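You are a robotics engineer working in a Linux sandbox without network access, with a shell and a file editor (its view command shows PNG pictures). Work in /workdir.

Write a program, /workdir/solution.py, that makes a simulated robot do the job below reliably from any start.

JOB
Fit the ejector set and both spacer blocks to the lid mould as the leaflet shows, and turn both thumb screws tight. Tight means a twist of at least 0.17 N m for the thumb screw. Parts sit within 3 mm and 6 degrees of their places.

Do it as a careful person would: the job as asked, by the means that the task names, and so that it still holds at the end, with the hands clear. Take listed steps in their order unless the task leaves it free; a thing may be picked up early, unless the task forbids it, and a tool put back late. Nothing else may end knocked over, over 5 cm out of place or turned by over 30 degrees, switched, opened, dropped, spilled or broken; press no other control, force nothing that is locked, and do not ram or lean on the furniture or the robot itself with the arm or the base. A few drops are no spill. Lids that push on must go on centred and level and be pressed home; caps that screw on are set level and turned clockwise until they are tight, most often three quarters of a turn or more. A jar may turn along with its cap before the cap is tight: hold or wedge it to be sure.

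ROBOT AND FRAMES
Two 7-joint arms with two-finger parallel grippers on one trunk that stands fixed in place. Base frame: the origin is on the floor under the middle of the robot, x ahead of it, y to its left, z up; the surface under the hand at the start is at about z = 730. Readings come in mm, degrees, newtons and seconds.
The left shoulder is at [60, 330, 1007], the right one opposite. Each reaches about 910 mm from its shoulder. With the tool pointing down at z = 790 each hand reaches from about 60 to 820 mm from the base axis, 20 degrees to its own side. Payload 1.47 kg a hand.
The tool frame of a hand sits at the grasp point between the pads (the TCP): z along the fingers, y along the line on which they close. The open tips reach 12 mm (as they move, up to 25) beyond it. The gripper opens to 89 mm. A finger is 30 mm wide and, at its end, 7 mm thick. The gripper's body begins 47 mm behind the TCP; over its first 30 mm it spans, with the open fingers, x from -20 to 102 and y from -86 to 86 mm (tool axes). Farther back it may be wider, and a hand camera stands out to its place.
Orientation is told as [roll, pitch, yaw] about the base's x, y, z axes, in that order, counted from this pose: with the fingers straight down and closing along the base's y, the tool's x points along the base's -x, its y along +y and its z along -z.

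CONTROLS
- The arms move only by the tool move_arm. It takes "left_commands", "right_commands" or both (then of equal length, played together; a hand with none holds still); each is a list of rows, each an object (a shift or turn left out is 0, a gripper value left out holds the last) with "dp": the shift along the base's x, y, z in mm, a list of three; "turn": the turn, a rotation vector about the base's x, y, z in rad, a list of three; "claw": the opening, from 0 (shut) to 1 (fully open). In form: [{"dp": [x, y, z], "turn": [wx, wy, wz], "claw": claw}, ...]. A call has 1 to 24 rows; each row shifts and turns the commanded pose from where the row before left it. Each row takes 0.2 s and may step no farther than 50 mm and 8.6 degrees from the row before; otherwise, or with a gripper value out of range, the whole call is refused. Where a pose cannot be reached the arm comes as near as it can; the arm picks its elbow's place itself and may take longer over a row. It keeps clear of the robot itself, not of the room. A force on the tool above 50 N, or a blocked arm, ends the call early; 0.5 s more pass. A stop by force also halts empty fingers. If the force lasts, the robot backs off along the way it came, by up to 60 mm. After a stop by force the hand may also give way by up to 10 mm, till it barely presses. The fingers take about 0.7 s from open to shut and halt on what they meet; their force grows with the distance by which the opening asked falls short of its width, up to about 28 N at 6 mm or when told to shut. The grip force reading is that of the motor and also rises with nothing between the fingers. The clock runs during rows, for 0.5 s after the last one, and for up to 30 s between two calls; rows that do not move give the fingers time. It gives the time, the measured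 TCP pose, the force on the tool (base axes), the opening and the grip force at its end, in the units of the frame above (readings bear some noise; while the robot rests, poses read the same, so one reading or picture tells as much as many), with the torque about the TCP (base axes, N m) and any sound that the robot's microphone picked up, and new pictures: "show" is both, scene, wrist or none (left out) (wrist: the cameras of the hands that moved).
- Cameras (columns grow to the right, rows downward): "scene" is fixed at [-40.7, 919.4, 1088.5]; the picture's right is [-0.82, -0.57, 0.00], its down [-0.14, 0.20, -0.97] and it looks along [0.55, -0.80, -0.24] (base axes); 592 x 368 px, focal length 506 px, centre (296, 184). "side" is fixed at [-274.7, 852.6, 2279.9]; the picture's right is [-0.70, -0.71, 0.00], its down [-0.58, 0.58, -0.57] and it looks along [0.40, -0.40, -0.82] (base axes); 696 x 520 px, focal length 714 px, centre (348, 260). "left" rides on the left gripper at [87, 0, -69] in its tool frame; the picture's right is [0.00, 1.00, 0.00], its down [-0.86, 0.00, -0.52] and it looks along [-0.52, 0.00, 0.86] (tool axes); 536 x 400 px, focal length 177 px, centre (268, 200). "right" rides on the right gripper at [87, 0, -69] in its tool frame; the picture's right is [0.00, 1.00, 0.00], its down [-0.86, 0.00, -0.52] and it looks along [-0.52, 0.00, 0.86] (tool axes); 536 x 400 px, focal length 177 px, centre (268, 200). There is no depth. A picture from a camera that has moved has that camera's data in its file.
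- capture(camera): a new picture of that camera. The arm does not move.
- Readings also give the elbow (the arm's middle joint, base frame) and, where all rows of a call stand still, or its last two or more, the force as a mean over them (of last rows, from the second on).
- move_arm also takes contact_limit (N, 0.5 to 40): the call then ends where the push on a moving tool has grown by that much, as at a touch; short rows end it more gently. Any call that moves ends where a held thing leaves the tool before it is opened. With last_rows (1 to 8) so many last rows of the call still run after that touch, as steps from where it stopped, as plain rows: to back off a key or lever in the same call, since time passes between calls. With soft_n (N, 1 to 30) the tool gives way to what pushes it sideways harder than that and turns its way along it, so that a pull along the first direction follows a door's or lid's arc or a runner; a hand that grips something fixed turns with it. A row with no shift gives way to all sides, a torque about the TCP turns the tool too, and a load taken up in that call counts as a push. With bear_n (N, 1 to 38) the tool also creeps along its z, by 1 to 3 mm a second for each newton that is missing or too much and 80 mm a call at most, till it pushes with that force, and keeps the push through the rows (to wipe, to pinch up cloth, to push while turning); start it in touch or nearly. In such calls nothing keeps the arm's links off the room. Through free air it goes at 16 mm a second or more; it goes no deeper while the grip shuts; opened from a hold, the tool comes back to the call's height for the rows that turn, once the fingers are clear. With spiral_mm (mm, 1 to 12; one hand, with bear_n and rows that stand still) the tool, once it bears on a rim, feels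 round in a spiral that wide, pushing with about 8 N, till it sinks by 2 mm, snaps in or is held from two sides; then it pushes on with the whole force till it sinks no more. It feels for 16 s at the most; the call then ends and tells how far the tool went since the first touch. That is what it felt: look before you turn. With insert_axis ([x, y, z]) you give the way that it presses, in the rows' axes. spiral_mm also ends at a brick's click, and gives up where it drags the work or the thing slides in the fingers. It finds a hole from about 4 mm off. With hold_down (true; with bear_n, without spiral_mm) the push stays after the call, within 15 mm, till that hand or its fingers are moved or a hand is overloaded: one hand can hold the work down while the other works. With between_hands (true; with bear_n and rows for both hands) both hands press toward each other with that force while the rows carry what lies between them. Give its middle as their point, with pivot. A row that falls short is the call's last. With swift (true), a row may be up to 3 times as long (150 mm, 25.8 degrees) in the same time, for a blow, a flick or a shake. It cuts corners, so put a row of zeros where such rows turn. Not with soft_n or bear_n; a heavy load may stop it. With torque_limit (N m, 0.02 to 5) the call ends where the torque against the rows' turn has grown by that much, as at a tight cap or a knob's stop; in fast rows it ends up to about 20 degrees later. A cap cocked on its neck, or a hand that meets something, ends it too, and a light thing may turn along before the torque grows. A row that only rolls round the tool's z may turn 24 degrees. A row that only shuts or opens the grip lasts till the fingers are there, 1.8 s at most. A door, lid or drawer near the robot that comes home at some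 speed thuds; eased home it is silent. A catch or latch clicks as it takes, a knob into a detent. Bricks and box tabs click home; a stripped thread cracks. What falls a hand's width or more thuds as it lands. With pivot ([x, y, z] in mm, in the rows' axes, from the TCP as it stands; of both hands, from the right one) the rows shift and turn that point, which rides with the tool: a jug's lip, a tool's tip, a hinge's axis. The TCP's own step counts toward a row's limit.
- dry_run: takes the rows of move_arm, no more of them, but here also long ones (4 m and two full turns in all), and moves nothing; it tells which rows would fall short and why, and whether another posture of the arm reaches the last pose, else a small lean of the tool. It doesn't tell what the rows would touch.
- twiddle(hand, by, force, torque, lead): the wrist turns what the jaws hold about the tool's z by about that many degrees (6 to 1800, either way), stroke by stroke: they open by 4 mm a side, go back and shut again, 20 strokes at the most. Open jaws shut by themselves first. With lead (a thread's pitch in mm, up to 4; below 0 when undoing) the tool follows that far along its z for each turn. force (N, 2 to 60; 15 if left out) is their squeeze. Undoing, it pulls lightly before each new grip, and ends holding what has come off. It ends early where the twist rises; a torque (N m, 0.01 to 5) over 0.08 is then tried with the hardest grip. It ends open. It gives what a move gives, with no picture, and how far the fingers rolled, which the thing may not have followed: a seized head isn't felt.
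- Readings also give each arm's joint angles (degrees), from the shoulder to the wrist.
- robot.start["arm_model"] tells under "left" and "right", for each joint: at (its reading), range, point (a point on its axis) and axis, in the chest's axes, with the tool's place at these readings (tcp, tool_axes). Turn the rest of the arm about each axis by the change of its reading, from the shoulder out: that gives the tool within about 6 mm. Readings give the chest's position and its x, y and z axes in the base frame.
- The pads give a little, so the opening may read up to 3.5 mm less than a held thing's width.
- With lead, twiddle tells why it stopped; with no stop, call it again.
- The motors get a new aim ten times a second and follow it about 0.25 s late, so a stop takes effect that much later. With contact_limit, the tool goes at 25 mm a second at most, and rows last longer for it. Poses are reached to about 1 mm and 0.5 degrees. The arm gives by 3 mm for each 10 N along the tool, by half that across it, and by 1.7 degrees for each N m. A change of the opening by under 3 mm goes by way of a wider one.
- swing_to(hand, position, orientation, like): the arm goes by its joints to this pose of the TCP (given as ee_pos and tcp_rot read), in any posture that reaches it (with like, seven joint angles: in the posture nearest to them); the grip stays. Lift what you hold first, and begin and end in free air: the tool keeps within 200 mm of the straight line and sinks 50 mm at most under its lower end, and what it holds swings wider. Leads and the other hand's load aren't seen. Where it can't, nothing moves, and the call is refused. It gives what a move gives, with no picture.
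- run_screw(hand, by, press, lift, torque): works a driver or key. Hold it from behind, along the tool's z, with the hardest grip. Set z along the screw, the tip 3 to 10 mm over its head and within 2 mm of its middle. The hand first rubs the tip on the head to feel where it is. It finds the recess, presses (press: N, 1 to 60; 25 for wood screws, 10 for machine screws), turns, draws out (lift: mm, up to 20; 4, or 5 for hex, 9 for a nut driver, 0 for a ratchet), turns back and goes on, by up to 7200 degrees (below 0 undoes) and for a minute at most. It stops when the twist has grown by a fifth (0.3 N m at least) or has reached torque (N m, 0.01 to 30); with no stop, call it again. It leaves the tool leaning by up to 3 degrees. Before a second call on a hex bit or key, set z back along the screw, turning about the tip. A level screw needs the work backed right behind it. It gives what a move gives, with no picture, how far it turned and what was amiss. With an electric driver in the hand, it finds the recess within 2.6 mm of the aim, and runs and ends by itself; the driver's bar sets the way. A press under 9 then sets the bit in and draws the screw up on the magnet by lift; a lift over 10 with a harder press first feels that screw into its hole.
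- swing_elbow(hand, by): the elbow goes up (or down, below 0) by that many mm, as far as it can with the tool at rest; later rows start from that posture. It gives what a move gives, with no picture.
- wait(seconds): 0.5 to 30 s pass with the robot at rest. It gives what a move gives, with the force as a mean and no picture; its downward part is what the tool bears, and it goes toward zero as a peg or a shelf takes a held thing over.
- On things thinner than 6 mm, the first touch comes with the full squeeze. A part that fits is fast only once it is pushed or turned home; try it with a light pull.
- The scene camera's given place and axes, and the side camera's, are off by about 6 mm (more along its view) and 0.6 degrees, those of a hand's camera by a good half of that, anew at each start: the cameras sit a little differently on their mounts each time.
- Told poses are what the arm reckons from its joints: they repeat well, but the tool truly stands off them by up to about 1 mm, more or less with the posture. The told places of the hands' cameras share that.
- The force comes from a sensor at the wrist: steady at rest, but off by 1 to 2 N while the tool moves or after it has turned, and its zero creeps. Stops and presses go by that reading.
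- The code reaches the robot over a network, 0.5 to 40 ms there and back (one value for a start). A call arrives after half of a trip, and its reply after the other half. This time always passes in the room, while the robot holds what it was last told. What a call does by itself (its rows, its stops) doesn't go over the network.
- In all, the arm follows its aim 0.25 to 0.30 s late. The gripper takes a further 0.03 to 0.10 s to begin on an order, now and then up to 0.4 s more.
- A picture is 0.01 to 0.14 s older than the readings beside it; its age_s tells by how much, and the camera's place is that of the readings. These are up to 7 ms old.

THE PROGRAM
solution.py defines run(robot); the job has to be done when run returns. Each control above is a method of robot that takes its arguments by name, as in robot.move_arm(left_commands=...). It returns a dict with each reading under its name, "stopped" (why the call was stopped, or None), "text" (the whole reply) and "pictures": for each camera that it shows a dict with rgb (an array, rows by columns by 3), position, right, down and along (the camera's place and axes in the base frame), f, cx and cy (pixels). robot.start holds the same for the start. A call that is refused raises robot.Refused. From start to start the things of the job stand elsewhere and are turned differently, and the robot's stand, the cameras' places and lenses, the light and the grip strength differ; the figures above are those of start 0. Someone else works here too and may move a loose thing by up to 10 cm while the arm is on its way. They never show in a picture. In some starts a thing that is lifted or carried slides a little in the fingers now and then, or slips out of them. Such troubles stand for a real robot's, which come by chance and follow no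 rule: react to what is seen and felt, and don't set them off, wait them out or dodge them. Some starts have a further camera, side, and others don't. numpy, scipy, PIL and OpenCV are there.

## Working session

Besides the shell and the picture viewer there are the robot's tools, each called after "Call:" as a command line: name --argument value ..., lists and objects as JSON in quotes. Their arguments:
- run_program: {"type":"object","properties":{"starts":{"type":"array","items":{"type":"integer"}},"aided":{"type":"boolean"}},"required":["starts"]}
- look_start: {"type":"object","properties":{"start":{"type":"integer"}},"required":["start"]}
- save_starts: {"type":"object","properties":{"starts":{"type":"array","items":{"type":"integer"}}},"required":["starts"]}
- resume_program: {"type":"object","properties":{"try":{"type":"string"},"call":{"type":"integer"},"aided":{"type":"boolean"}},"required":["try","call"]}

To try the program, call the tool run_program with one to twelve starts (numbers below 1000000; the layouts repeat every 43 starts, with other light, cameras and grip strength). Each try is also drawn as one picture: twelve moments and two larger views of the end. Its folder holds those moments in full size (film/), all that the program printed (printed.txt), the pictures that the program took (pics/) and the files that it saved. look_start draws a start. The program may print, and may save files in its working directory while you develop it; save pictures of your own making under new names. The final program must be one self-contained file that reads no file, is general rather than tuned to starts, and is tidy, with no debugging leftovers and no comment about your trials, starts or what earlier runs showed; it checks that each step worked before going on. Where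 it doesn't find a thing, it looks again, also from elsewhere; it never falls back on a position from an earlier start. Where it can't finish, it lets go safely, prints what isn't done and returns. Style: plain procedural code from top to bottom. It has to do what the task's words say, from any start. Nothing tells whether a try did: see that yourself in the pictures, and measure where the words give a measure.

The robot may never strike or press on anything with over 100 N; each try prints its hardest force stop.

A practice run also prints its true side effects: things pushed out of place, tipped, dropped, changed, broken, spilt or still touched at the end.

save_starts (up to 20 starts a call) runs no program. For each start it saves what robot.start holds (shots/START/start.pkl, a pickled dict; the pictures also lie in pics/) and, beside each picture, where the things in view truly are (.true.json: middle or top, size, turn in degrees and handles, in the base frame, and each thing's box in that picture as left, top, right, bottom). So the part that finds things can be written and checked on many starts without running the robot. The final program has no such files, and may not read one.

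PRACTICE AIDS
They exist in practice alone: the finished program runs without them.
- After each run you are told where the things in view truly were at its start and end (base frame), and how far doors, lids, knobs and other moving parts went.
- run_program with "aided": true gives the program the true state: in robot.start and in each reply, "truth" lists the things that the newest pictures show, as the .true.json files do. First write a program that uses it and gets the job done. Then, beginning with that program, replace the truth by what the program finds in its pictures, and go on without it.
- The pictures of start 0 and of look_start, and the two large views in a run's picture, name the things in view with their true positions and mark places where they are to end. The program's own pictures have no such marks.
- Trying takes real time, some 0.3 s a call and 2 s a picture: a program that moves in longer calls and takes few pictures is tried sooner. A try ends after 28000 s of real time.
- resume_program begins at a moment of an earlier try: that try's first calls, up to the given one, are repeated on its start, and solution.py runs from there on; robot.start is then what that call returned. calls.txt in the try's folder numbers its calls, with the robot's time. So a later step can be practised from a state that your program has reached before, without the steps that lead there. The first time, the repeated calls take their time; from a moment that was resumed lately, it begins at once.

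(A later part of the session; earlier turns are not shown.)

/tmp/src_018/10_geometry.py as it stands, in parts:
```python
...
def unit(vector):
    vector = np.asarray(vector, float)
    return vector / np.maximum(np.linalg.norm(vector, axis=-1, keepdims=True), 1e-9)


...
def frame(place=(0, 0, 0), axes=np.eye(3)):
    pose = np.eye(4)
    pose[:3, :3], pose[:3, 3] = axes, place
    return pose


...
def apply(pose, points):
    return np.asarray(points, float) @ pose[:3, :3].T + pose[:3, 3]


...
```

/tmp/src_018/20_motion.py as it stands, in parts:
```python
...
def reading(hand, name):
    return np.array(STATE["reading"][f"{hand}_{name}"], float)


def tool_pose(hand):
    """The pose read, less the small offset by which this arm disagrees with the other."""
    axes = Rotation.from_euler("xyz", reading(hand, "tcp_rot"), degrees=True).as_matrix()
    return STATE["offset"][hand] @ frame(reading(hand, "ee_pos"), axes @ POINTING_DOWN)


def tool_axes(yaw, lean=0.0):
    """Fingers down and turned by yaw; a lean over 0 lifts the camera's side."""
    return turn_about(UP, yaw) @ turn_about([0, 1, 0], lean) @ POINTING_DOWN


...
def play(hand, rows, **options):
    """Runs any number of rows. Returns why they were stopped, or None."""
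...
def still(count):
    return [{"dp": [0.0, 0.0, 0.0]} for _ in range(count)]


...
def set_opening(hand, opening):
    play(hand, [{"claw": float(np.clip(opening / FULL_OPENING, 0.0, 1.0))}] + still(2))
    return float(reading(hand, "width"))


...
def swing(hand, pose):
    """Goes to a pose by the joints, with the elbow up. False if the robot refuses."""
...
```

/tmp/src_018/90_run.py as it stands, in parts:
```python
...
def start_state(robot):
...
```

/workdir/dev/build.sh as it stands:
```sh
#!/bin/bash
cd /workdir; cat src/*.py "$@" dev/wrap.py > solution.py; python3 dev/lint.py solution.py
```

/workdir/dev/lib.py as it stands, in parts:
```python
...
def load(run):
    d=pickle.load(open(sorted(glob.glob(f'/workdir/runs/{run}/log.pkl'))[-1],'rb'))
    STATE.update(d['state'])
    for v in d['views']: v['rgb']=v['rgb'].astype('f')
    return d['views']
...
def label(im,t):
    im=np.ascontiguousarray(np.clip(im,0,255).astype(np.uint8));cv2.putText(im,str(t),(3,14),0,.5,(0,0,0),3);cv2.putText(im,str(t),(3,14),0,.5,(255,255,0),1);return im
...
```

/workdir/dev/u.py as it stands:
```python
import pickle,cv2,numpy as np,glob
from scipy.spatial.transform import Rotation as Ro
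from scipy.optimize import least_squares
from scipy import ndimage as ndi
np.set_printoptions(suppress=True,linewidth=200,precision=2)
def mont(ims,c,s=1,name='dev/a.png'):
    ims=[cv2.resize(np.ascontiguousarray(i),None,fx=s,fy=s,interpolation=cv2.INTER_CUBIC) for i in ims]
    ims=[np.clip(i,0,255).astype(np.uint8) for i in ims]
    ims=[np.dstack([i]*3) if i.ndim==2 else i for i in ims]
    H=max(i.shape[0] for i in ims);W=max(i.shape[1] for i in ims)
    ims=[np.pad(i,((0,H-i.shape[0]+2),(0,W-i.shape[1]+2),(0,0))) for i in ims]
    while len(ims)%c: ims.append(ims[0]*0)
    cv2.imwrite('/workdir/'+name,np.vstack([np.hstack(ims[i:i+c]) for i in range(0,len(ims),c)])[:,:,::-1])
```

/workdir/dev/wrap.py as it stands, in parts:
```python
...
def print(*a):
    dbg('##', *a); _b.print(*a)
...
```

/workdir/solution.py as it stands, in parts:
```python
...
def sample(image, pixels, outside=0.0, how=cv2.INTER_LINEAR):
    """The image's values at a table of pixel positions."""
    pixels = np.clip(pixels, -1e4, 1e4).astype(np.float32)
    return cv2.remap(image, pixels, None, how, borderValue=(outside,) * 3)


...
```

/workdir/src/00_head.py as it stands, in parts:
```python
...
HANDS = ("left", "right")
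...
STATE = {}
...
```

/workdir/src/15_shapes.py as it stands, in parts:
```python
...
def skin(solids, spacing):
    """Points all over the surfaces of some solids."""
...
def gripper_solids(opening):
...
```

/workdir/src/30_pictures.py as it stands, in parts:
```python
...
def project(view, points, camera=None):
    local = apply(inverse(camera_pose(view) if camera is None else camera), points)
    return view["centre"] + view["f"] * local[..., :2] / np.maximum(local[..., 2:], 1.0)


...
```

```bash
cd /workdir && grep -h "^real" runs/028_*/log.txt runs/030_*/log.txt | tail -3; awk '/===== spacer/{f=1} f' runs/030_start761133/log.txt | grep -v -E "look|dry_run|travel/follow|rise/go|   view" | cut -c1-215 | head -90
```

```text
real 1548.61 cpu 310.79 rssMB 449
real 1257.53 cpu 87.77 rssMB 462
real 1016.64 cpu 73.48 rssMB 445
===== spacer block (62, 0)
plan spacer block 34.0 None
plan spacer block 34.0 None
plan spacer block 34.0 None
plan spacer block 34.0 None
pushplan spacer block 16.51 right [-10.35, -38.64, 0.0] [99.15, -117.63, 71.57] [0.0, 0.0, -1.0]
490 1041s take_turn/park/go l [341.2, 454.4, 1001.3] [0.2, 0.0, -180.0] F [-0.7, -0.2, 0.1] M [0.03, -0.11, 0.01] w 80.1 0.1
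493 1049s fit_once/set_aside/go r [645.4, -63.2, 813.5] [-0.2, -0.3, 164.8] F [-0.2, 0.1, 0.6] M [-0.02, -0.03, 0.0] w 0.0 20.6
494 1051s fit_once/set_aside/shift r [635.0, -101.3, 813.8] [-0.3, -0.2, 164.8] F [-0.4, -0.4, -0.1] M [0.06, -0.05, 0.0] w 0.0 19.8
495 1052s fit_once/set_aside/shift r [636.4, -96.8, 814.1] [-0.3, -0.2, 164.8] F [0.1, 0.0, -0.3] M [-0.01, 0.01, 0.0] w 0.0 20.5
## the spacer block cannot be taken as it lay; trying again
search 10 spacer block 250000 0.66/1/1.0 0.28/181/0.1 0.27/215/0.8 [-1.0, -140.0, 24.0]
search 11 spacer block 30000 0.69/1/1.0 0.50/6/1.0 0.35/14/1.0 [-1.0, -140.0, 24.0]
plan spacer block 34.0 None
plan spacer block 34.0 None
plan spacer block 34.0 None
plan spacer block 34.0 None
pushplan spacer block 16.59 right [-10.35, -38.64, 0.0] [87.69, -109.91, 72.25] [0.0, 0.0, -1.0]
514 1114s set_aside/take_turn/go r [468.3, -249.2, 1010.5] [0.0, -0.1, 179.4] F [-0.9, 0.3, 0.1] M [-0.05, -0.14, -0.01] w 88.9 0.1
515 1116s set_aside/take_turn/swing r [470.2, -250.3, 1010.6] [-0.1, 0.1, 179.8] F [-0.1, -0.1, -0.2] M [0.0, -0.02, -0.01] w 88.9 0.1
518 1121s fit_once/set_aside/go r [633.8, -54.7, 813.7] [-0.2, 0.1, -105.4] F [0.4, 0.0, 0.1] M [0.0, 0.05, 0.0] w 0.0 18.3
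519 1123s fit_once/set_aside/shift r [622.8, -93.6, 814.2] [-0.1, 0.2, -105.4] F [-0.3, 0.6, -0.3] M [-0.1, -0.05, 0.0] w 0.0 17.9
520 1124s fit_once/set_aside/shift r [624.5, -88.7, 814.1] [-0.2, 0.1, -105.4] F [-0.1, -0.1, 0.1] M [0.0, -0.02, 0.0] w 0.0 18.4
## the spacer block cannot be taken as it lay; trying again
search 12 spacer block 250000 0.66/1/1.0 0.29/168/0.2 0.28/189/0.9 [-1.0, -140.0, 24.0]
search 13 spacer block 30000 0.69/1/1.0 0.65/1/1.0 0.36/15/1.0 [-1.0, -140.0, 24.0]
plan spacer block 34.0 None
plan spacer block 34.0 None
plan spacer block 34.0 None
plan spacer block 34.0 None
pushplan spacer block 14.97 right [-10.35, -38.64, 0.0] [88.13, -107.42, 60.96] [0.0, 0.0, -1.0]
542 1189s fit_once/set_aside/go r [634.4, -52.1, 810.2] [-0.1, 0.2, -105.6] F [-0.3, 0.0, 1.4] M [-0.05, 0.03, 0.01] w 0.0 21.1 stopped in row 7 (right hand): the force on the tool changed by as muc
## the spacer block cannot be taken as it lay; trying again
search 14 spacer block 250000 0.66/1/1.0 0.30/42/1.0 0.29/159/0.2 [-1.0, -140.0, 24.0]
search 15 spacer block 30000 0.68/1/1.0 0.52/4/1.0 0.50/5/1.0 [-1.0, -140.0, 24.0]
plan spacer block 34.0 None
plan spacer block 34.0 None
plan spacer block 34.0 None
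plan spacer block 34.0 None
pushplan spacer block 17.7 right [-10.35, -38.64, 0.0] [88.54, -107.55, 72.24] [0.0, 0.0, -1.0]
564 1251s fit_once/set_aside/go r [634.4, -52.6, 812.6] [0.1, 0.0, -105.7] F [-0.2, 0.0, -0.5] M [-0.01, -0.04, -0.01] w 0.0 21.8
565 1252s fit_once/set_aside/shift r [631.0, -64.3, 814.1] [0.2, 0.0, -105.8] F [-0.5, -0.8, 2.4] M [-0.02, 0.06, -0.01] w 0.0 21.7 stopped in row 4 (right hand): the force on the tool changed by as muc
566 1253s fit_once/set_aside/shift r [632.6, -59.2, 813.8] [-0.2, -0.1, -105.8] F [-1.7, -1.0, 3.5] M [-0.07, 0.02, -0.02] w 0.0 21.9
## the spacer block cannot be taken as it lay; trying again
search 16 spacer block 250000 0.66/1/1.0 0.30/171/0.7 0.29/41/1.0 [-1.0, -141.0, 24.0]
search 17 spacer block 30000 0.70/1/1.0 0.50/6/1.0 0.49/5/1.0 [-0.0, -141.0, 24.0]
plan spacer block 34.0 None
plan spacer block 34.0 None
plan spacer block 34.0 None
plan spacer block 34.0 None
pushplan spacer block 17.08 right [-10.35, -38.64, 0.0] [94.03, -111.86, 45.25] [0.0, 0.0, -1.0]
588 1321s fit_once/set_aside/go r [641.0, -56.9, 787.5] [-0.3, 0.0, -105.5] F [0.4, 0.0, 0.0] M [-0.01, 0.06, 0.0] w 0.0 21.9
589 1323s fit_once/set_aside/shift r [630.8, -96.0, 787.7] [-0.3, 0.1, -105.5] F [0.1, 1.1, -0.3] M [-0.04, -0.03, 0.0] w 0.0 22.1
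590 1324s fit_once/set_aside/shift r [631.6, -90.4, 787.3] [-0.3, 0.0, -105.5] F [-0.1, 0.0, -0.2] M [0.0, -0.02, -0.01] w 0.0 22.2
## the spacer block cannot be taken as it lay; trying again
search 18 spacer block 250000 0.66/1/1.0 0.29/222/0.8 0.28/50/1.0 [-2.0, -157.0, 24.0]
search 19 spacer block 30000 0.71/1/1.0 0.41/9/0.9 0.35/18/1.0 [-2.0, -157.0, 24.0]
plan spacer block 4.78 ('left', 22, 30, 0, [0.0, 0.0, 47.0], [(166, [-0.0, 0.0, 0.0]), (90, [0.0, -0.0, 0.0])])
612 1378s take_turn/park/go r [336.5, -419.2, 999.4] [-0.1, 0.1, 179.6] F [0.1, 0.4, -0.4] M [-0.05, 0.03, -0.02] w 88.9 0.0
confirm spacer block 0.85 [-1.77, -0.06, -0.22] turn 0.04
619 1387s fit_once/take_hold/go l [543.2, -101.2, 821.1] [0.4, 0.1, 166.1] F [0.4, 0.3, -0.2] M [-0.03, 0.05, 0.0] w 29.6 0.0
620 1390s fit_once/take_hold/go l [544.2, -103.0, 792.9] [0.2, 0.1, 166.1] F [0.4, -0.8, 0.3] M [0.04, 0.03, -0.02] w 29.1 0.1 stopped in row 8 (left hand): the force on the tool changed by as much
## the fingers met something at the spacer block; trying again
623 1397s take_turn/park/go l [340.5, 453.7, 1000.5] [0.0, 0.1, 179.7] F [0.3, 0.1, 0.4] M [-0.04, 0.04, 0.01] w 29.6 0.1
search 20 spacer block 250000 0.69/1/1.0 0.29/214/0.8 0.29/175/0.8 [-2.0, -157.0, 24.0]
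search 21 spacer block 30000 0.70/1/1.0 0.39/10/1.0 0.36/22/1.0 [-2.0, -157.0, 24.0]
plan spacer block 5.72 ('right', 22, 30, 0, [0.0, 0.0, 47.0], [(166, [-0.0, -0.0, 0.0]), (270, [0.0, -0.0, 0.0])])
confirm spacer block 0.83 [-0.38, 0.2, -0.13] turn 0.13
649 1454s fit_once/take_hold/go r [543.1, -101.2, 820.7] [0.5, 0.2, 165.6] F [0.5, -0.3, 0.5] M [0.05, 0.07, 0.0] w 29.6 0.1
650 1456s fit_once/take_hold/go r [544.0, -100.0, 793.6] [0.1, 0.1, 165.8] F [-0.8, -0.9, 0.9] M [0.18, -0.09, 0.01] w 29.6 0.5 stopped in row 8 (right hand): the force on the tool changed by as muc
## the fingers met something at the spacer block; trying again
search 22 spacer block 250000 0.69/1/1.0 0.30/48/1.0 0.30/217/0.8 [-2.0, -157.0, 24.0]
search 23 spacer block 30000 0.70/1/1.0 0.42/9/0.9 0.36/22/1.0 [-2.0, -157.0, 24.0]
plan spacer block 7.92 ('right', 22, 36, 0, [-0.0, -3.1, 46.6], [(166, [3.0, 15.0, -0.0]), (90, [15.0, 0.0, -0.0])])
confirm spacer block 0.74 [-0.18, 0.3, -0.21] turn 0.1
677 1511s fit_once/take_hold/go r [546.9, -101.4, 822.9] [0.4, -14.9, 165.5] F [0.3, 0.1, -0.1] M [-0.01, 0.05, 0.0] w 35.9 0.0
678 1513s fit_once/take_hold/go r [546.4, -101.4, 790.8] [0.0, -14.7, 165.6] F [-0.8, -0.9, 2.7] M [0.27, -0.13, 0.02] w 35.9 0.2
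679 1514s fit_once/take_hold/shift r [546.9, -101.2, 790.4] [-0.2, -14.6, 165.6] F [-0.7, -0.8, 4.1] M [0.32, -0.16, 0.01] w 36.4 0.8
680 1516s fit_once/take_hold/set_opening r [546.5, -101.4, 788.0] [0.3, -14.8, 165.5] F [0.1, -0.6, 2.4] M [0.09, -0.07, -0.01] w 22.1 26.9
682 1518s carry/follow/go r [545.5, -101.4, 826.5] [0.5, -14.9, 165.4] F [-0.1, -0.4, -5.5] M [0.06, -0.02, -0.02] w 22.1 27.1
683 1521s carry/follow/go r [498.1, -98.3, 826.7] [0.4, -14.9, 165.4] F [0.1, 0.3, 0.6] M [-0.04, -0.02, 0.01] w 0.0 20.2 stopped in row 4 (right hand): the held thing left the tool; the comma
## the spacer block left the fingers; trying again
search 24 spacer block 250000 0.68/1/1.0 0.32/221/0.8 0.30/14/0.2 [-30.0, -156.0, 24.0]
search 25 spacer block 30000 0.71/1/1.0 0.66/1/1.0 0.46/7/1.0 [-30.0, -156.0, 24.0]
plan spacer block 5.12 ('left', 22, 30, 0, [0.0, 0.0, 47.0], [(165, [-0.0, 0.0, 0.0]), (90, [0.0, -0.0, 0.0])])
705 1571s take_turn/park/go r [338.9, -419.0, 999.7] [0.0, 0.2, 179.4] F [0.1, -0.2, 0.5] M [0.03, 0.01, -0.01] w 88.9 0.0
confirm spacer block 0.86 [-2.02, 0.12, -0.19] turn 0.06
712 1580s fit_once/take_hold/go l [516.2, -100.6, 821.7] [0.6, 0.0, 164.7] F [-0.4, -0.3, 0.2] M [0.07, -0.07, 0.0] w 29.6 0.0
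713 1583s fit_once/take_hold/go l [516.8, -101.7, 792.9] [0.0, -0.1, 164.8] F [0.0, 0.4, 0.8] M [-0.04, 0.01, 0.0] w 29.6 0.2 stopped in row 9 (left hand): the force on the tool changed by as much
## the fingers met something at the spacer block; trying again
```

```bash
cd /workdir && cat src/40_calibrate.py; awk '/===== guide/{exit} 1' runs/030_start841572/log.txt | grep -v -E "^[0-9]+ [0-9]+s|   view" | cut -c1-200 | head -40
```

```text
# ---------------------------------------------------------------- finding the mould

def hole_map(view, points, radius, cell):
    """How much each point of a table looks like the middle of a dark hole, from 0 to 1."""
    shade = np.log(sample(view["rgb"].mean(2), project(view, points)) + 8)
    shade = ndimage.gaussian_filter(shade, 0.3 * radius / cell)
    reach = (radius + 4) / cell
    around = [np.roll(shade, (round(reach * np.cos(a)), round(reach * np.sin(a))), (0, 1))
              for a in np.arange(8) * np.pi / 4]
    return np.clip((np.min(around, 0) - shade) / 0.6, 0, 1)


def search_mould(view, guess, half_x, half_y, yaws, cell):
    """The pose near a guess at which the mould's six holes match best, and the match."""
    points = grid(guess @ frame([0, 0, MOULD_TOP]), half_x + 100, half_y + 100, cell)
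    maps = {radius: ndimage.gaussian_filter(
                ndimage.maximum_filter(hole_map(view, points, radius, cell), round(7 / cell) | 1), 1)
            for radius in {hole[2] for hole in MOULD_HOLES}}
    best = (0.0, guess)
    for yaw in yaws:
        axes = turn_about(UP, yaw)
        score = np.mean([np.roll(maps[radius], np.round(-axes[:2] @ [x, y, 0] / cell).astype(int), (0, 1))
                         for x, y, radius in MOULD_HOLES], 0)
        if score.max() > best[0]:
            place = points[np.unravel_index(score.argmax(), score.shape)]
            best = (score.max(), frame(place - UP * MOULD_TOP, guess[:3, :3] @ axes))
    return best


def find_mould():
    """The rough pose of the mould's foot, from high above."""
    found = []
    for x, y, z in ((510, 170, 1010), (420, 150, 1010), (600, 150, 1030), (500, 330, 1010)):
        for hand in HANDS:
            pose = frame([x, np.sign(SHOULDER[hand][1]) * y, z], tool_axes(180))
            if not swing(hand, pose):
                go(hand, pose)
            found.append(search_mould(look(hand), frame(WORK_AREA_MIDDLE), 200, 260, range(-30, 31, 2), 1.5))
        score, pose = max(found, key=lambda result: result[0])
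        if score > 0.75:
            break
    if score < 0.55:
        raise Trouble("the lid mould is not in sight")
    return pose


def calibrate(hand):
    """Finds how a hand's camera truly sits, and the mould, by viewing its holes from all round."""
    rough, told = STATE["mould"], STATE["mount"][hand]
    sightings = []
    views = [(180, 0, 60, 105), (180, -20, 62, 90), (180, 22, 25, 75), (90, 0, 30, 70),
             (135, 0, 45, 75), (180, 0, 65, 50), (225, 0, 45, 75), (270, 0, 30, 70)]
    for yaw, lean, ahead, height in views:
        place = turn_about(UP, yaw) @ [ahead, 0, MOULD_TOP + height]
        pose = drawn_in(hand, rough @ frame(place, tool_axes(yaw, lean)), EASY_REACH)
        if go(hand, pose) or pose_gap(tool_pose(hand), pose)[0] > 20:
            raise Trouble(f"the {hand} hand did not get over the mould")
        view = look(hand)
        near = search_mould(view, rough, 15, 15, range(-4, 5), 1.0)[1]
        for x, y, radius in MOULD_HOLES:
            hole = find_hole(view, near @ frame([x, y, MOULD_TOP]), radius, reach=8)
            if hole is not None:
                sightings.append((view, [x, y, MOULD_TOP], project(view, hole)))
    if len(sightings) < 20:
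        raise Trouble("the holes of the mould are not seen well")

    def solution(x):
        return nudged(told, x[:6]), nudged(rough, [x[6], x[7], x[8], 0, 0, x[9]])

    def misfit(x):
        mount, mould = solution(x)
        return np.concatenate([project(view, apply(mould, hole), view["tool"] @ mount) - pixel
                               for view, hole, pixel in sightings])

    result = least_squares(misfit, least_squares(misfit, np.zeros(10)).x, loss="soft_l1", f_scale=0.3)
    dbg("calib", hand, len(sightings), result.x, np.median(np.abs(result.fun)), solution(result.x)[1][:3, 3], heading_of(solution(result.x)[1][:3, 0]))
    if np.median(np.abs(result.fun)) > 0.6 or (np.array(pose_gap(solution(result.x)[0], told)) > (20, 3)).any():
        raise Trouble("the views of the mould do not agree")
    STATE["mount"][hand], mould = solution(result.x)
    return mould


calib left 48 [-2.16, 4.97, 0.23, 0.06, -0.32, 0.65, -4.15, 1.39, 4.04, -1.1] 0.12 [596.85, 1.39, 746.04] -1.1
calib right 48 [0.42, -1.93, -8.53, 0.09, -0.27, 0.27, 1.12, 4.55, -4.02, 1.21] 0.07 [598.07, 5.92, 742.02] 0.11
## the two hands do not agree where the mould is; trying again
calib left 47 [-0.42, 0.36, -0.24, 0.07, 0.15, 0.07, -1.16, -4.54, 4.25, -1.1] 0.12 [596.84, 1.46, 746.25] -1.1
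calib right 48 [0.14, -0.43, 0.37, -0.11, -0.05, -0.16, 1.03, 4.52, -4.67, 1.27] 0.12 [597.96, 5.96, 741.59] 0.18
## the two hands do not agree where the mould is; trying again
calib left 47 [0.7, -1.31, 0.68, -0.24, -0.26, -0.05, -1.13, -4.49, 3.26, -1.17] 0.22 [596.87, 1.51, 745.26] -1.17
calib right 48 [0.11, 0.04, -0.05, 0.03, -0.02, 0.04, 1.09, 4.44, -3.68, 1.31] 0.09 [598.05, 5.92, 741.57] 0.14
search 0 spacer block 250000 0.65/9/1.0 0.39/4/1.0 0.35/153/0.2 [-47.0, -360.0, 24.0]
search 1 spacer block 30000 0.72/10/1.0 0.56/13/1.0 0.52/7/1.0 [-48.0, -361.0, 24.0]
search 2 spacer block 250000 0.40/3/1.0 0.34/230/0.2 0.33/157/0.2 [-37.0, 348.0, 24.0]
search 3 spacer block 30000 0.65/4/1.0 0.52/6/1.0 0.47/6/1.0 [-37.0, 347.0, 23.0]
search 4 spring sleeve 250000 0.57/4/1.0 0.51/3/1.0 0.39/7/0.0 [-231.0, 304.0, -2.0]
search 5 spring sleeve 30000 0.76/2/1.0 0.60/4/0.9 0.48/4/0.9 [-232.0, 300.0, -4.0]
search 6 spring sleeve 250000 0.52/3/1.0 0.32/5/-0.0 0.29/237/-0.4 [-187.0, 96.0, 10.0]
search 7 spring sleeve 30000 0.73/3/1.0 0.47/4/0.9 0.39/6/0.0 [-188.0, 92.0, 8.0]
```

```bash
cd /workdir && ls runs/030_start761133/film runs/029_start761133/film; python3 - <<'E'
exec(open('dev/lib.py').read())
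import json
from PIL import Image
ims=[]
for s in (0,10,29):
    d=pickle.load(open(f'shots/{s}/start.pkl','rb'));STATE['reading']=d;STATE['offset']=dict.fromkeys(HANDS,frame())
    for cam in ('scene',):
        p=d['pictures'][cam];C=frame(p['position'],np.array([p['right'],p['down'],p['along']]).T)
        v={'f':p['f'],'centre':np.array([p['cx'],p['cy']])}
        im=cv2.resize((255*(np.asarray(p['rgb'])/255)**.6).astype(np.uint8),None,fx=3,fy=3,interpolation=cv2.INTER_CUBIC)
        for h in HANDS:
            for q in project(v,apply(tool_pose(h),skin(gripper_solids(89),100.)),C): cv2.circle(im,tuple((q*3).astype(int).tolist()),3,(255,0,0),-1)
        ims.append(im[:420])
Image.fromarray(np.vstack(ims)).save('/tmp/a.png')
E
grep -h "^calib" runs/0{18,20,28,30}_*/log.txt | sed 's/.*\] [0-9.]* \[//; s/\]//; s/,//g' | paste - - | awk '{printf "%.1f %.1f %.1f %.2f | ", $1-$5,$2-$6,$3-$7,$4-$8}'
```

```text
runs/029_start761133/film:
00_0s.png
01_48s.png
02_87s.png
03_170s.png
04_298s.png
05_430s.png
06_697s.png
07_905s.png
08_1169s.png
09_1439s.png
10_1684s.png
11_2022s.png

runs/030_start761133/film:
00_0s.png
01_36s.png
02_82s.png
03_144s.png
04_225s.png
05_354s.png
06_488s.png
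07_809s.png
08_1009s.png
09_1184s.png
10_1460s.png
11_1653s.png
-0.5 0.0 0.3 0.22 | 0.9 -0.5 0.9 -0.01 | -0.2 -0.5 -0.1 0.11 | 0.1 -0.1 0.5 0.05 | 0.6 -0.1 0.6 -0.08 | 0.5 -0.1 0.0 -0.02 | 0.4 -0.6 -0.8 -0.36 | -0.7 -0.1 0.6 -0.09 | -0.5 1.1 -0.8 0.14 | -0.1 -0.0 -0.2 0.21 | 0.5 -0.1 -0.1 -0.02 | 0.1 -0.1 -0.1 0.11 | -0.2 -0.3 0.5 0.03 | -0.4 0.7 -0.6 0.06 | 0.2 0.1 0.9 -0.11 | -0.2 0.2 -0.3 -0.13 | -0.1 0.7 -0.3 0.11 | 1.0 -0.9 0.6 -0.08 | 0.1 -0.1 -0.5 -0.14 | 0.3 -0.4 0.6 -0.20 | -0.3 -0.3 0.1 0.04 | -0.2 -0.3 -0.2 0.06 | 0.7 -1.0 0.4 0.49 | -1.2 -4.5 4.0 -1.21 | -1.1 -4.5 4.7 -1.28 | -1.2 -4.4 3.7 -1.31 | 0.2 0.3 0.8 0.07 | 
```

View /tmp/a.png

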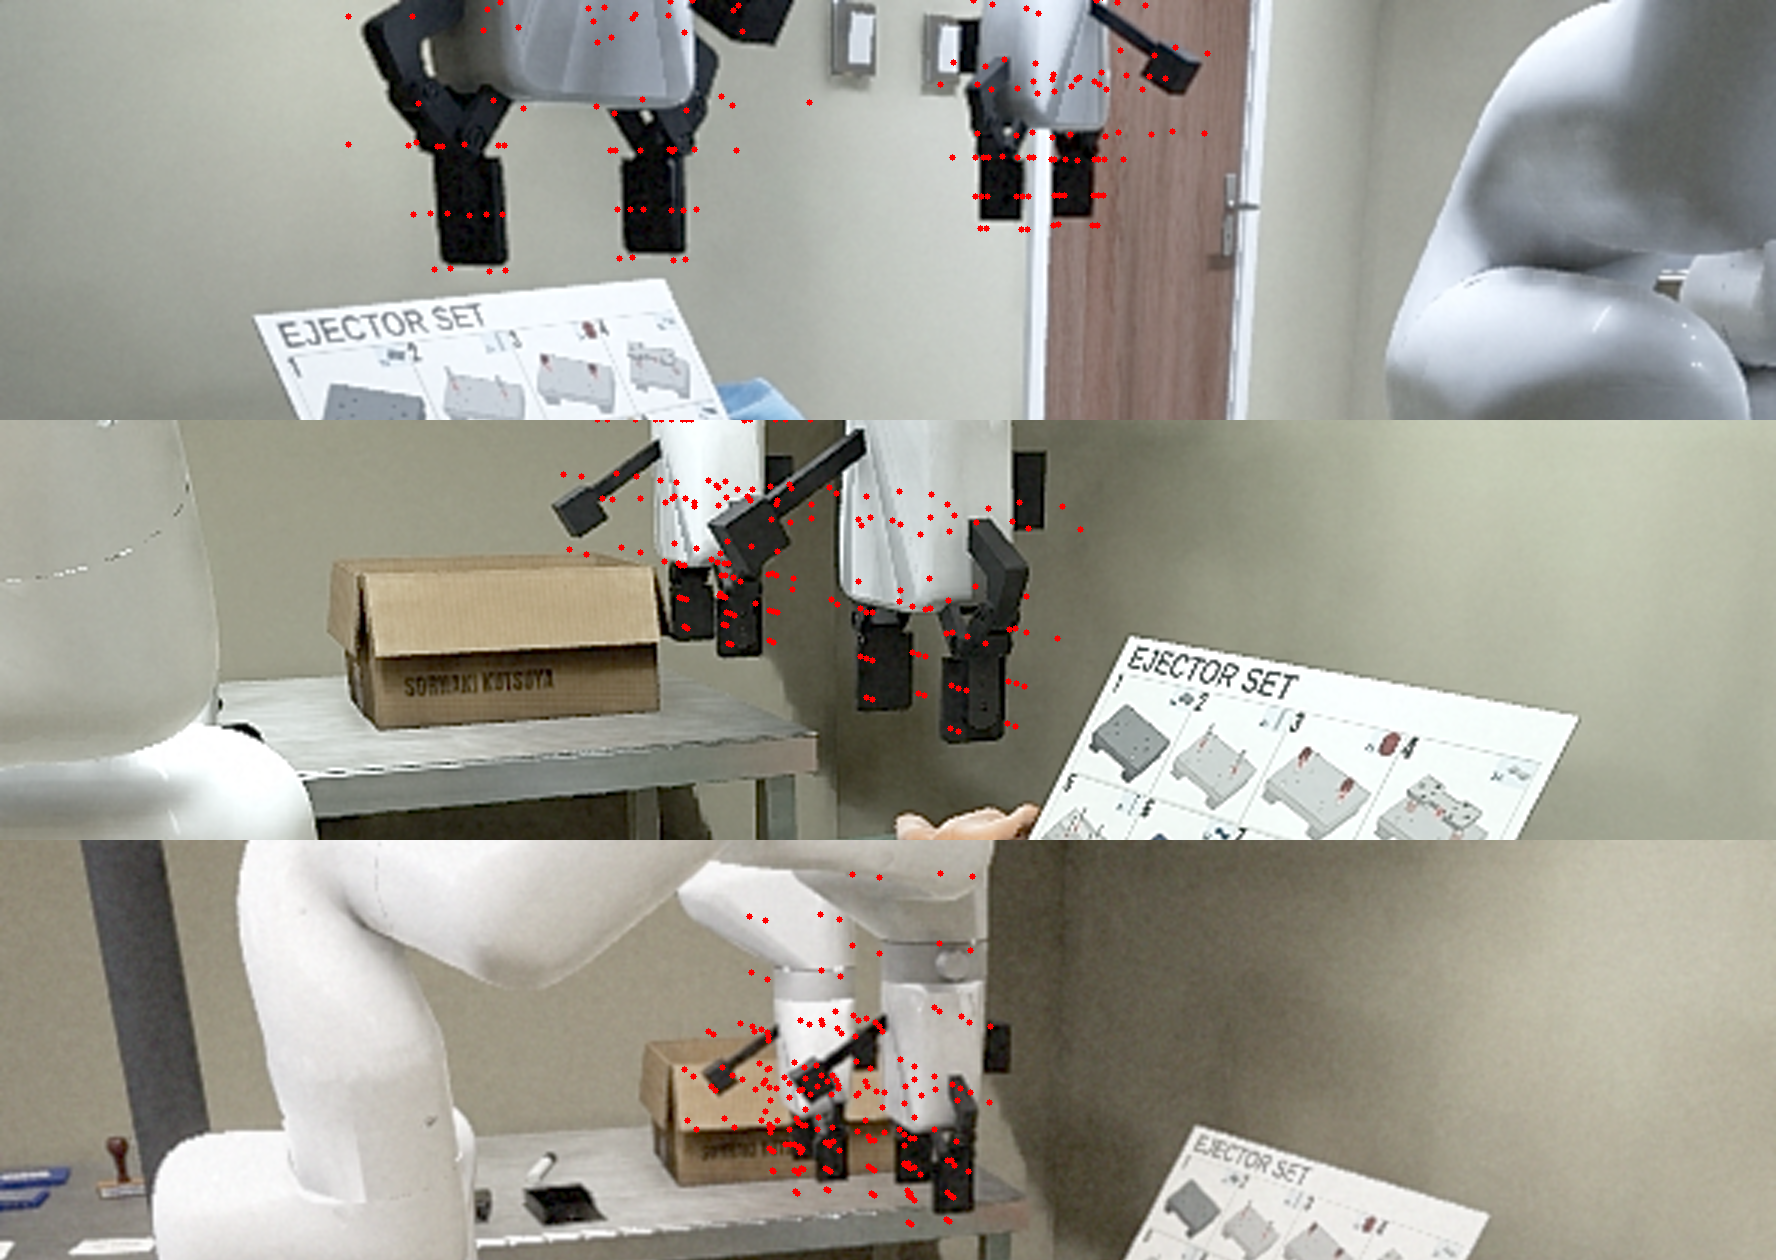

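```bash
cd /workdir && cat > dev/x_shape.py <<'E'


def run(robot):
    start_state(robot)
    p=robot.start["pictures"]["scene"]
    place=np.array(p["position"])+430*unit(np.array(p["along"])*[1,1,0])-[0,0,45]
    print(swing("left",frame(place,tool_axes(124.8))))
    out=[]
    for w in (89,60,45,30,15,0):
        set_opening("left",w);play("left",still(3))
        out.append((float(reading("left","width")),tool_pose("left"),robot.capture(camera="scene")["pictures"]["scene"]))
    _pk.dump(out,open('shape.pkl','wb'))
E
dev/build.sh dev/x_shape.py; awk '/===== guide/{exit} 1' runs/030_start841572/log.txt | grep -E "^[0-9]+ [0-9]+s" | head -24 | cut -c1-170; python3 - <<'E'
import pickle
L=pickle.load(open('/workdir/runs/030_start841572/log.pkl','rb'))
for i in (0,1,5,6,8,10,12,14,16,18,20): print(i+1,L['calls'][i][2]['left_joint angles'],L['calls'][i][2]['chest position'],L['calls'][i][2]['chest axes'][0])
E
grep -A1 -E "view [0-9]+ hover" runs/030_start841572/log.txt | grep -v '^--' | paste - - | cut -c1-170
```

```text
1 4s get_ready/find_mould/swing l [510.2, 170.3, 1009.7] [0.1, -0.3, -179.9] F [0.0, -0.7, 0.3] M [0.09, 0.03, -0.03] w 88.8 0.0
2 5s get_ready/find_mould/look l [509.9, 170.2, 1010.0] [0.1, -0.2, -180.0] F [0.0, -0.6, 0.3] M [0.07, 0.05, -0.03] w 88.8 0.0
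3 9s get_ready/find_mould/swing r [509.9, -170.1, 1009.8] [0.0, -0.1, 179.8] F [-1.3, -1.4, -2.5] M [0.2, -0.23, -0.02] w 88.8 0.1
4 10s get_ready/find_mould/look r [509.8, -169.8, 1009.7] [0.0, -0.1, 179.9] F [-1.4, -1.6, -2.5] M [0.21, -0.24, -0.02] w 88.8 0.0
5 12s get_ready/park/go r [339.8, -420.2, 1000.6] [0.0, 0.0, 179.9] F [-1.3, -1.4, -2.1] M [0.21, -0.21, -0.02] w 88.8 0.0
6 15s get_ready/calibrate/go l [541.3, 1.0, 899.1] [0.0, 0.1, 180.0] F [0.2, -0.2, 0.2] M [0.01, 0.05, -0.03] w 88.8 0.0
7 17s get_ready/calibrate/look l [541.4, -0.2, 899.2] [0.0, 0.1, 179.9] F [0.0, -0.4, 0.1] M [0.04, 0.02, -0.03] w 88.8 0.1
8 18s get_ready/calibrate/go l [538.8, 0.7, 883.6] [0.1, -20.0, 180.0] F [-0.4, -0.4, 0.1] M [0.04, -0.04, -0.03] w 88.8 0.0
9 19s get_ready/calibrate/look l [538.9, 0.6, 883.9] [0.1, -20.0, -180.0] F [-0.1, -0.4, 0.0] M [0.05, 0.0, -0.05] w 88.8 0.0
10 21s get_ready/calibrate/go l [576.2, 0.0, 868.6] [-0.3, 21.8, 180.0] F [-0.1, -0.3, 0.1] M [0.03, 0.03, -0.02] w 88.8 0.0
11 22s get_ready/calibrate/look l [576.4, -0.4, 868.3] [-0.3, 21.8, 179.9] F [-0.0, -0.3, 0.0] M [0.04, 0.04, -0.02] w 88.8 0.0
12 26s get_ready/calibrate/go l [599.9, 29.8, 864.2] [-0.1, 0.2, 90.2] F [-0.1, -0.4, 0.0] M [0.05, 0.01, -0.01] w 88.8 0.0
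13 26s get_ready/calibrate/look l [599.7, 29.7, 864.1] [-0.1, 0.2, 90.3] F [-0.1, -0.2, 0.2] M [0.03, 0.01, -0.02] w 88.8 0.0
14 28s get_ready/calibrate/go l [569.6, 32.7, 868.6] [0.2, 0.2, 135.1] F [0.1, -0.4, 0.0] M [0.04, 0.04, -0.04] w 88.8 0.1
15 29s get_ready/calibrate/look l [569.4, 32.2, 868.7] [0.2, 0.2, 134.9] F [0.0, -0.4, 0.0] M [0.03, 0.04, -0.02] w 88.8 0.0
16 31s get_ready/calibrate/go l [536.0, -0.3, 844.2] [-0.1, -0.3, 179.8] F [0.1, -0.4, 0.0] M [0.03, 0.04, -0.02] w 88.8 0.0
17 32s get_ready/calibrate/look l [535.9, -0.1, 844.2] [-0.1, -0.3, 179.7] F [-0.0, -0.3, 0.2] M [0.04, 0.03, -0.03] w 88.8 0.1
18 34s get_ready/calibrate/go l [569.3, -31.1, 868.3] [0.0, -0.1, -134.6] F [-0.2, -0.1, 0.1] M [0.0, 0.0, -0.03] w 88.8 0.0
19 35s get_ready/calibrate/look l [569.2, -31.3, 868.7] [0.1, -0.1, -134.8] F [-0.1, -0.4, 0.0] M [0.08, -0.01, -0.03] w 88.8 0.0
20 37s get_ready/calibrate/go l [601.3, -30.5, 864.9] [0.1, 0.1, -89.9] F [-0.1, -0.2, 0.0] M [0.02, 0.0, -0.02] w 88.8 0.1
21 38s get_ready/calibrate/look l [601.2, -30.2, 864.6] [0.1, 0.1, -90.0] F [-0.3, -0.2, 0.1] M [0.01, -0.03, -0.01] w 88.8 0.1
22 39s park/rise/go l [600.6, -29.9, 909.3] [0.1, 0.1, -90.0] F [-0.1, -0.6, -0.2] M [0.07, 0.0, -0.02] w 88.8 0.0
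23 43s get_ready/park/go l [340.3, 419.1, 1000.5] [0.1, 0.3, 180.0] F [0.4, -0.2, -0.1] M [0.03, 0.08, -0.03] w 88.8 0.0
24 46s get_ready/calibrate/go r [537.5, 2.7, 903.8] [0.2, 0.3, 179.3] F [-1.4, -1.5, -1.9] M [0.22, -0.25, -0.02] w 88.8 0.0
1 [26.7, 0.3, -7.3, 109.5, 0.2, 70.4, 19.5] [-0.1, -0.0, 1007.0] [1.0, 0.0, 0.0]
2 [26.7, 0.2, -7.3, 109.5, 0.2, 70.4, 19.4] [-0.1, -0.0, 1007.0] [1.0, 0.0, 0.0]
6 [34.8, 25.0, -0.5, 95.0, 0.2, 59.9, 34.2] [-0.1, -0.0, 1007.0] [1.0, 0.0, 0.0]
7 [34.9, 25.2, -0.5, 94.8, 0.2, 60.0, 34.3] [-0.1, -0.0, 1007.0] [1.0, 0.0, 0.0]
9 [28.8, 41.3, 2.4, 70.3, 8.6, 85.7, 28.9] [-0.1, -0.0, 1007.0] [1.0, 0.0, 0.0]
11 [44.0, 23.5, -9.6, 109.6, -17.8, 30.8, 49.8] [-0.1, -0.0, 1007.0] [1.0, 0.0, 0.0]
13 [17.3, 34.9, 15.2, 86.8, -9.9, 59.4, -54.8] [-0.1, -0.0, 1007.0] [1.0, 0.0, 0.0]
15 [23.4, 28.5, 8.2, 95.3, -4.4, 56.4, -12.1] [-0.1, -0.0, 1007.0] [1.0, 0.0, 0.0]
17 [33.4, 28.5, 1.5, 99.1, -0.8, 52.7, 35.0] [-0.1, -0.0, 1007.0] [1.0, 0.0, 0.0]
19 [40.0, 35.3, -6.2, 84.3, 4.2, 60.6, 78.1] [-0.1, -0.0, 1007.0] [1.0, 0.0, 0.0]
21 [43.3, 42.0, -14.1, 74.9, 10.3, 64.3, 118.2] [-0.1, -0.0, 1007.0] [1.0, 0.0, 0.0]
   view 74 hover guide pillar ([443.0, -187.0, 777.0], -90.0, 0)	confirm guide pillar 0.42 [1.46, -0.71, -0.09] turn 2.61
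   view 77 hover guide pillar ([443.0, -237.0, 777.0], -90.0, 0)	confirm guide pillar 0.83 [-0.2, -0.09, 0.01] turn 0.36
   view 80 hover spring sleeve ([410.0, 97.0, 752.0], 110.0, 0)	confirm spring sleeve 0.79 [0.31, 0.82, -0.04] turn 0.11
   view 83 hover spring sleeve ([364.0, 304.0, 740.0], 19.0, 0)	confirm spring sleeve 0.84 [0.01, -0.27, 0.02] turn 0.09
   view 86 hover pin plate ([648.0, 275.0, 756.0], -90.0, 0)	confirm pin plate 0.73 [-3.48, 0.84, 0.27] turn 0.2
   view 89 hover ejector pin ([443.0, 206.0, 778.0], -90.0, 0)	confirm ejector pin 0.74 [-0.02, -0.14, 0.01] turn 0.24
   view 92 hover ejector pin ([443.0, 252.0, 778.0], -90.0, 0)	confirm ejector pin 0.77 [-1.13, -1.24, 0.02] turn 2.33
   view 95 hover ejector pin ([443.0, 298.0, 778.0], -90.0, 0)	confirm ejector pin 0.63 [0.03, -0.78, -0.0] turn 0.97
   view 98 hover ejector pin ([443.0, 344.0, 778.0], -90.0, 0)	confirm ejector pin 0.63 [-0.36, -0.89, 0.01] turn 1.33
   view 101 hover back plate ([648.0, -265.0, 756.0], -90.0, 0)	confirm back plate 0.76 [-0.28, -0.35, 0.26] turn 0.03
   view 104 hover thumb screw ([443.0, -289.0, 768.0], -90.0, 0)	confirm thumb screw 0.74 [-0.2, -0.09, -0.02] turn 0.1
   view 107 hover thumb screw ([443.0, -343.0, 768.0], -90.0, 0)	confirm thumb screw 0.74 [-0.48, 0.05, -0.02] turn 0.11
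   view 110 hover spacer block ([559.0, 352.0, 766.0], 97.0, 0)	confirm spacer block 0.78 [0.75, 0.58, 0.05] turn 0.25
   view 113 hover spacer block ([558.0, -356.0, 766.0], -102.0, 0)	confirm spacer block 0.72 [0.06, 0.13, -0.05] turn 0.04
```

Call:
run_program --starts '[0]' --aided true

```text
start 0: the program ran to its end; ended at 21 s after 19 calls; force stops 0; side effects: none; picture: runs/031_start0/film.png
truly, at the start (base frame, mm): pin plate middle [598.0, 375.0, 756.0], turned -90.0 degrees; back plate middle [598.0, -165.0, 756.0], turned -90.0 degrees; guide pillar middle [393.0, -87.0, 777.0], turned -90.0 degrees; spring sleeve middle [356.0, 460.0, 752.0], turned 96.0 degrees; spacer block middle [434.0, 432.0, 766.0], turned -86.0 degrees; guide pillar middle [393.0, -137.0, 777.0], turned -90.0 degrees; spring sleeve middle [356.0, 258.0, 752.0], turned 65.0 degrees; spacer block middle [488.0, -165.0, 766.0], turned -88.0 degrees; ejector pin middle [393.0, 444.0, 778.0], turned -90.0 degrees; ejector pin middle [393.0, 398.0, 778.0], turned -90.0 degrees; ejector pin middle [393.0, 352.0, 778.0], turned -90.0 degrees; ejector pin middle [393.0, 306.0, 778.0], turned -90.0 degrees; thumb screw middle [393.0, -189.0, 768.0], turned -90.0 degrees; thumb screw middle [393.0, -243.0, 768.0], turned -90.0 degrees; lid mould middle [548.0, 105.0, 774.0], turned -90.0 degrees; mould kit board middle [508.0, 105.0, 748.0], turned -90.0 degrees
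truly, at the end (base frame, mm): pin plate middle [598.0, 375.0, 756.0], turned -90.0 degrees; back plate middle [598.0, -165.0, 756.0], turned -90.0 degrees; guide pillar middle [393.0, -87.0, 777.0], turned -90.0 degrees; spring sleeve middle [356.0, 460.0, 752.0], turned 96.0 degrees; spacer block middle [434.0, 432.0, 766.0], turned -86.0 degrees; guide pillar middle [393.0, -137.0, 777.0], turned -90.0 degrees; spring sleeve middle [356.0, 258.0, 752.0], turned 65.0 degrees; spacer block middle [488.0, -165.0, 766.0], turned -88.0 degrees; ejector pin middle [393.0, 444.0, 778.0], turned -90.0 degrees; ejector pin middle [393.0, 398.0, 778.0], turned -90.0 degrees; ejector pin middle [393.0, 352.0, 778.0], turned -90.0 degrees; ejector pin middle [393.0, 306.0, 778.0], turned -90.0 degrees; thumb screw middle [393.0, -189.0, 768.0], turned -90.0 degrees; thumb screw middle [393.0, -243.0, 768.0], turned -90.0 degrees; reject base with a missing corner middle [220.0, 810.0, 861.0], turned 98.0 degrees; lid mould middle [548.0, 105.0, 774.0], turned -90.0 degrees
True
```

```bash
cd /workdir && cp /tmp/final_v2.py solution.py; python3 - <<'E'
exec(open('dev/lib.py').read())
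from PIL import Image
ims=[]
for w,T,p in pickle.load(open('runs/031_start0/shape.pkl','rb')):
    C=frame(p['position'],np.array([p['right'],p['down'],p['along']]).T)
    v={'f':p['f'],'centre':np.array([p['cx'],p['cy']])}
    z,y=np.meshgrid(np.arange(-140,40,.4),np.arange(-105,105,.4),indexing='ij')
    im=sample(np.asarray(p['rgb'],'f'),project(v,apply(T,np.dstack([0*y,y,z])),C),how=cv2.INTER_CUBIC)
    im=np.ascontiguousarray((255*(np.clip(im,0,255)/255)**.55).astype(np.uint8))
    P=lambda y,z:(int((y+105)/.4),int((z+140)/.4))
    for s in gripper_solids(w): cv2.rectangle(im,P(s[2]-s[4],s[5]),P(s[2]+s[4],s[6]),(255,0,0),1)
    for yy in range(-100,101,10):
        for zz in range(-130,31,10): cv2.circle(im,P(yy,zz),2 if yy%50==0 and zz%50==0 else 1,(0,255,0),-1)
    ims.append(label(im,round(w)))
Image.fromarray(np.vstack([np.hstack(ims[:3]),np.hstack(ims[3:])])).save('/tmp/a.png')
E
```

```text
(no output)
```

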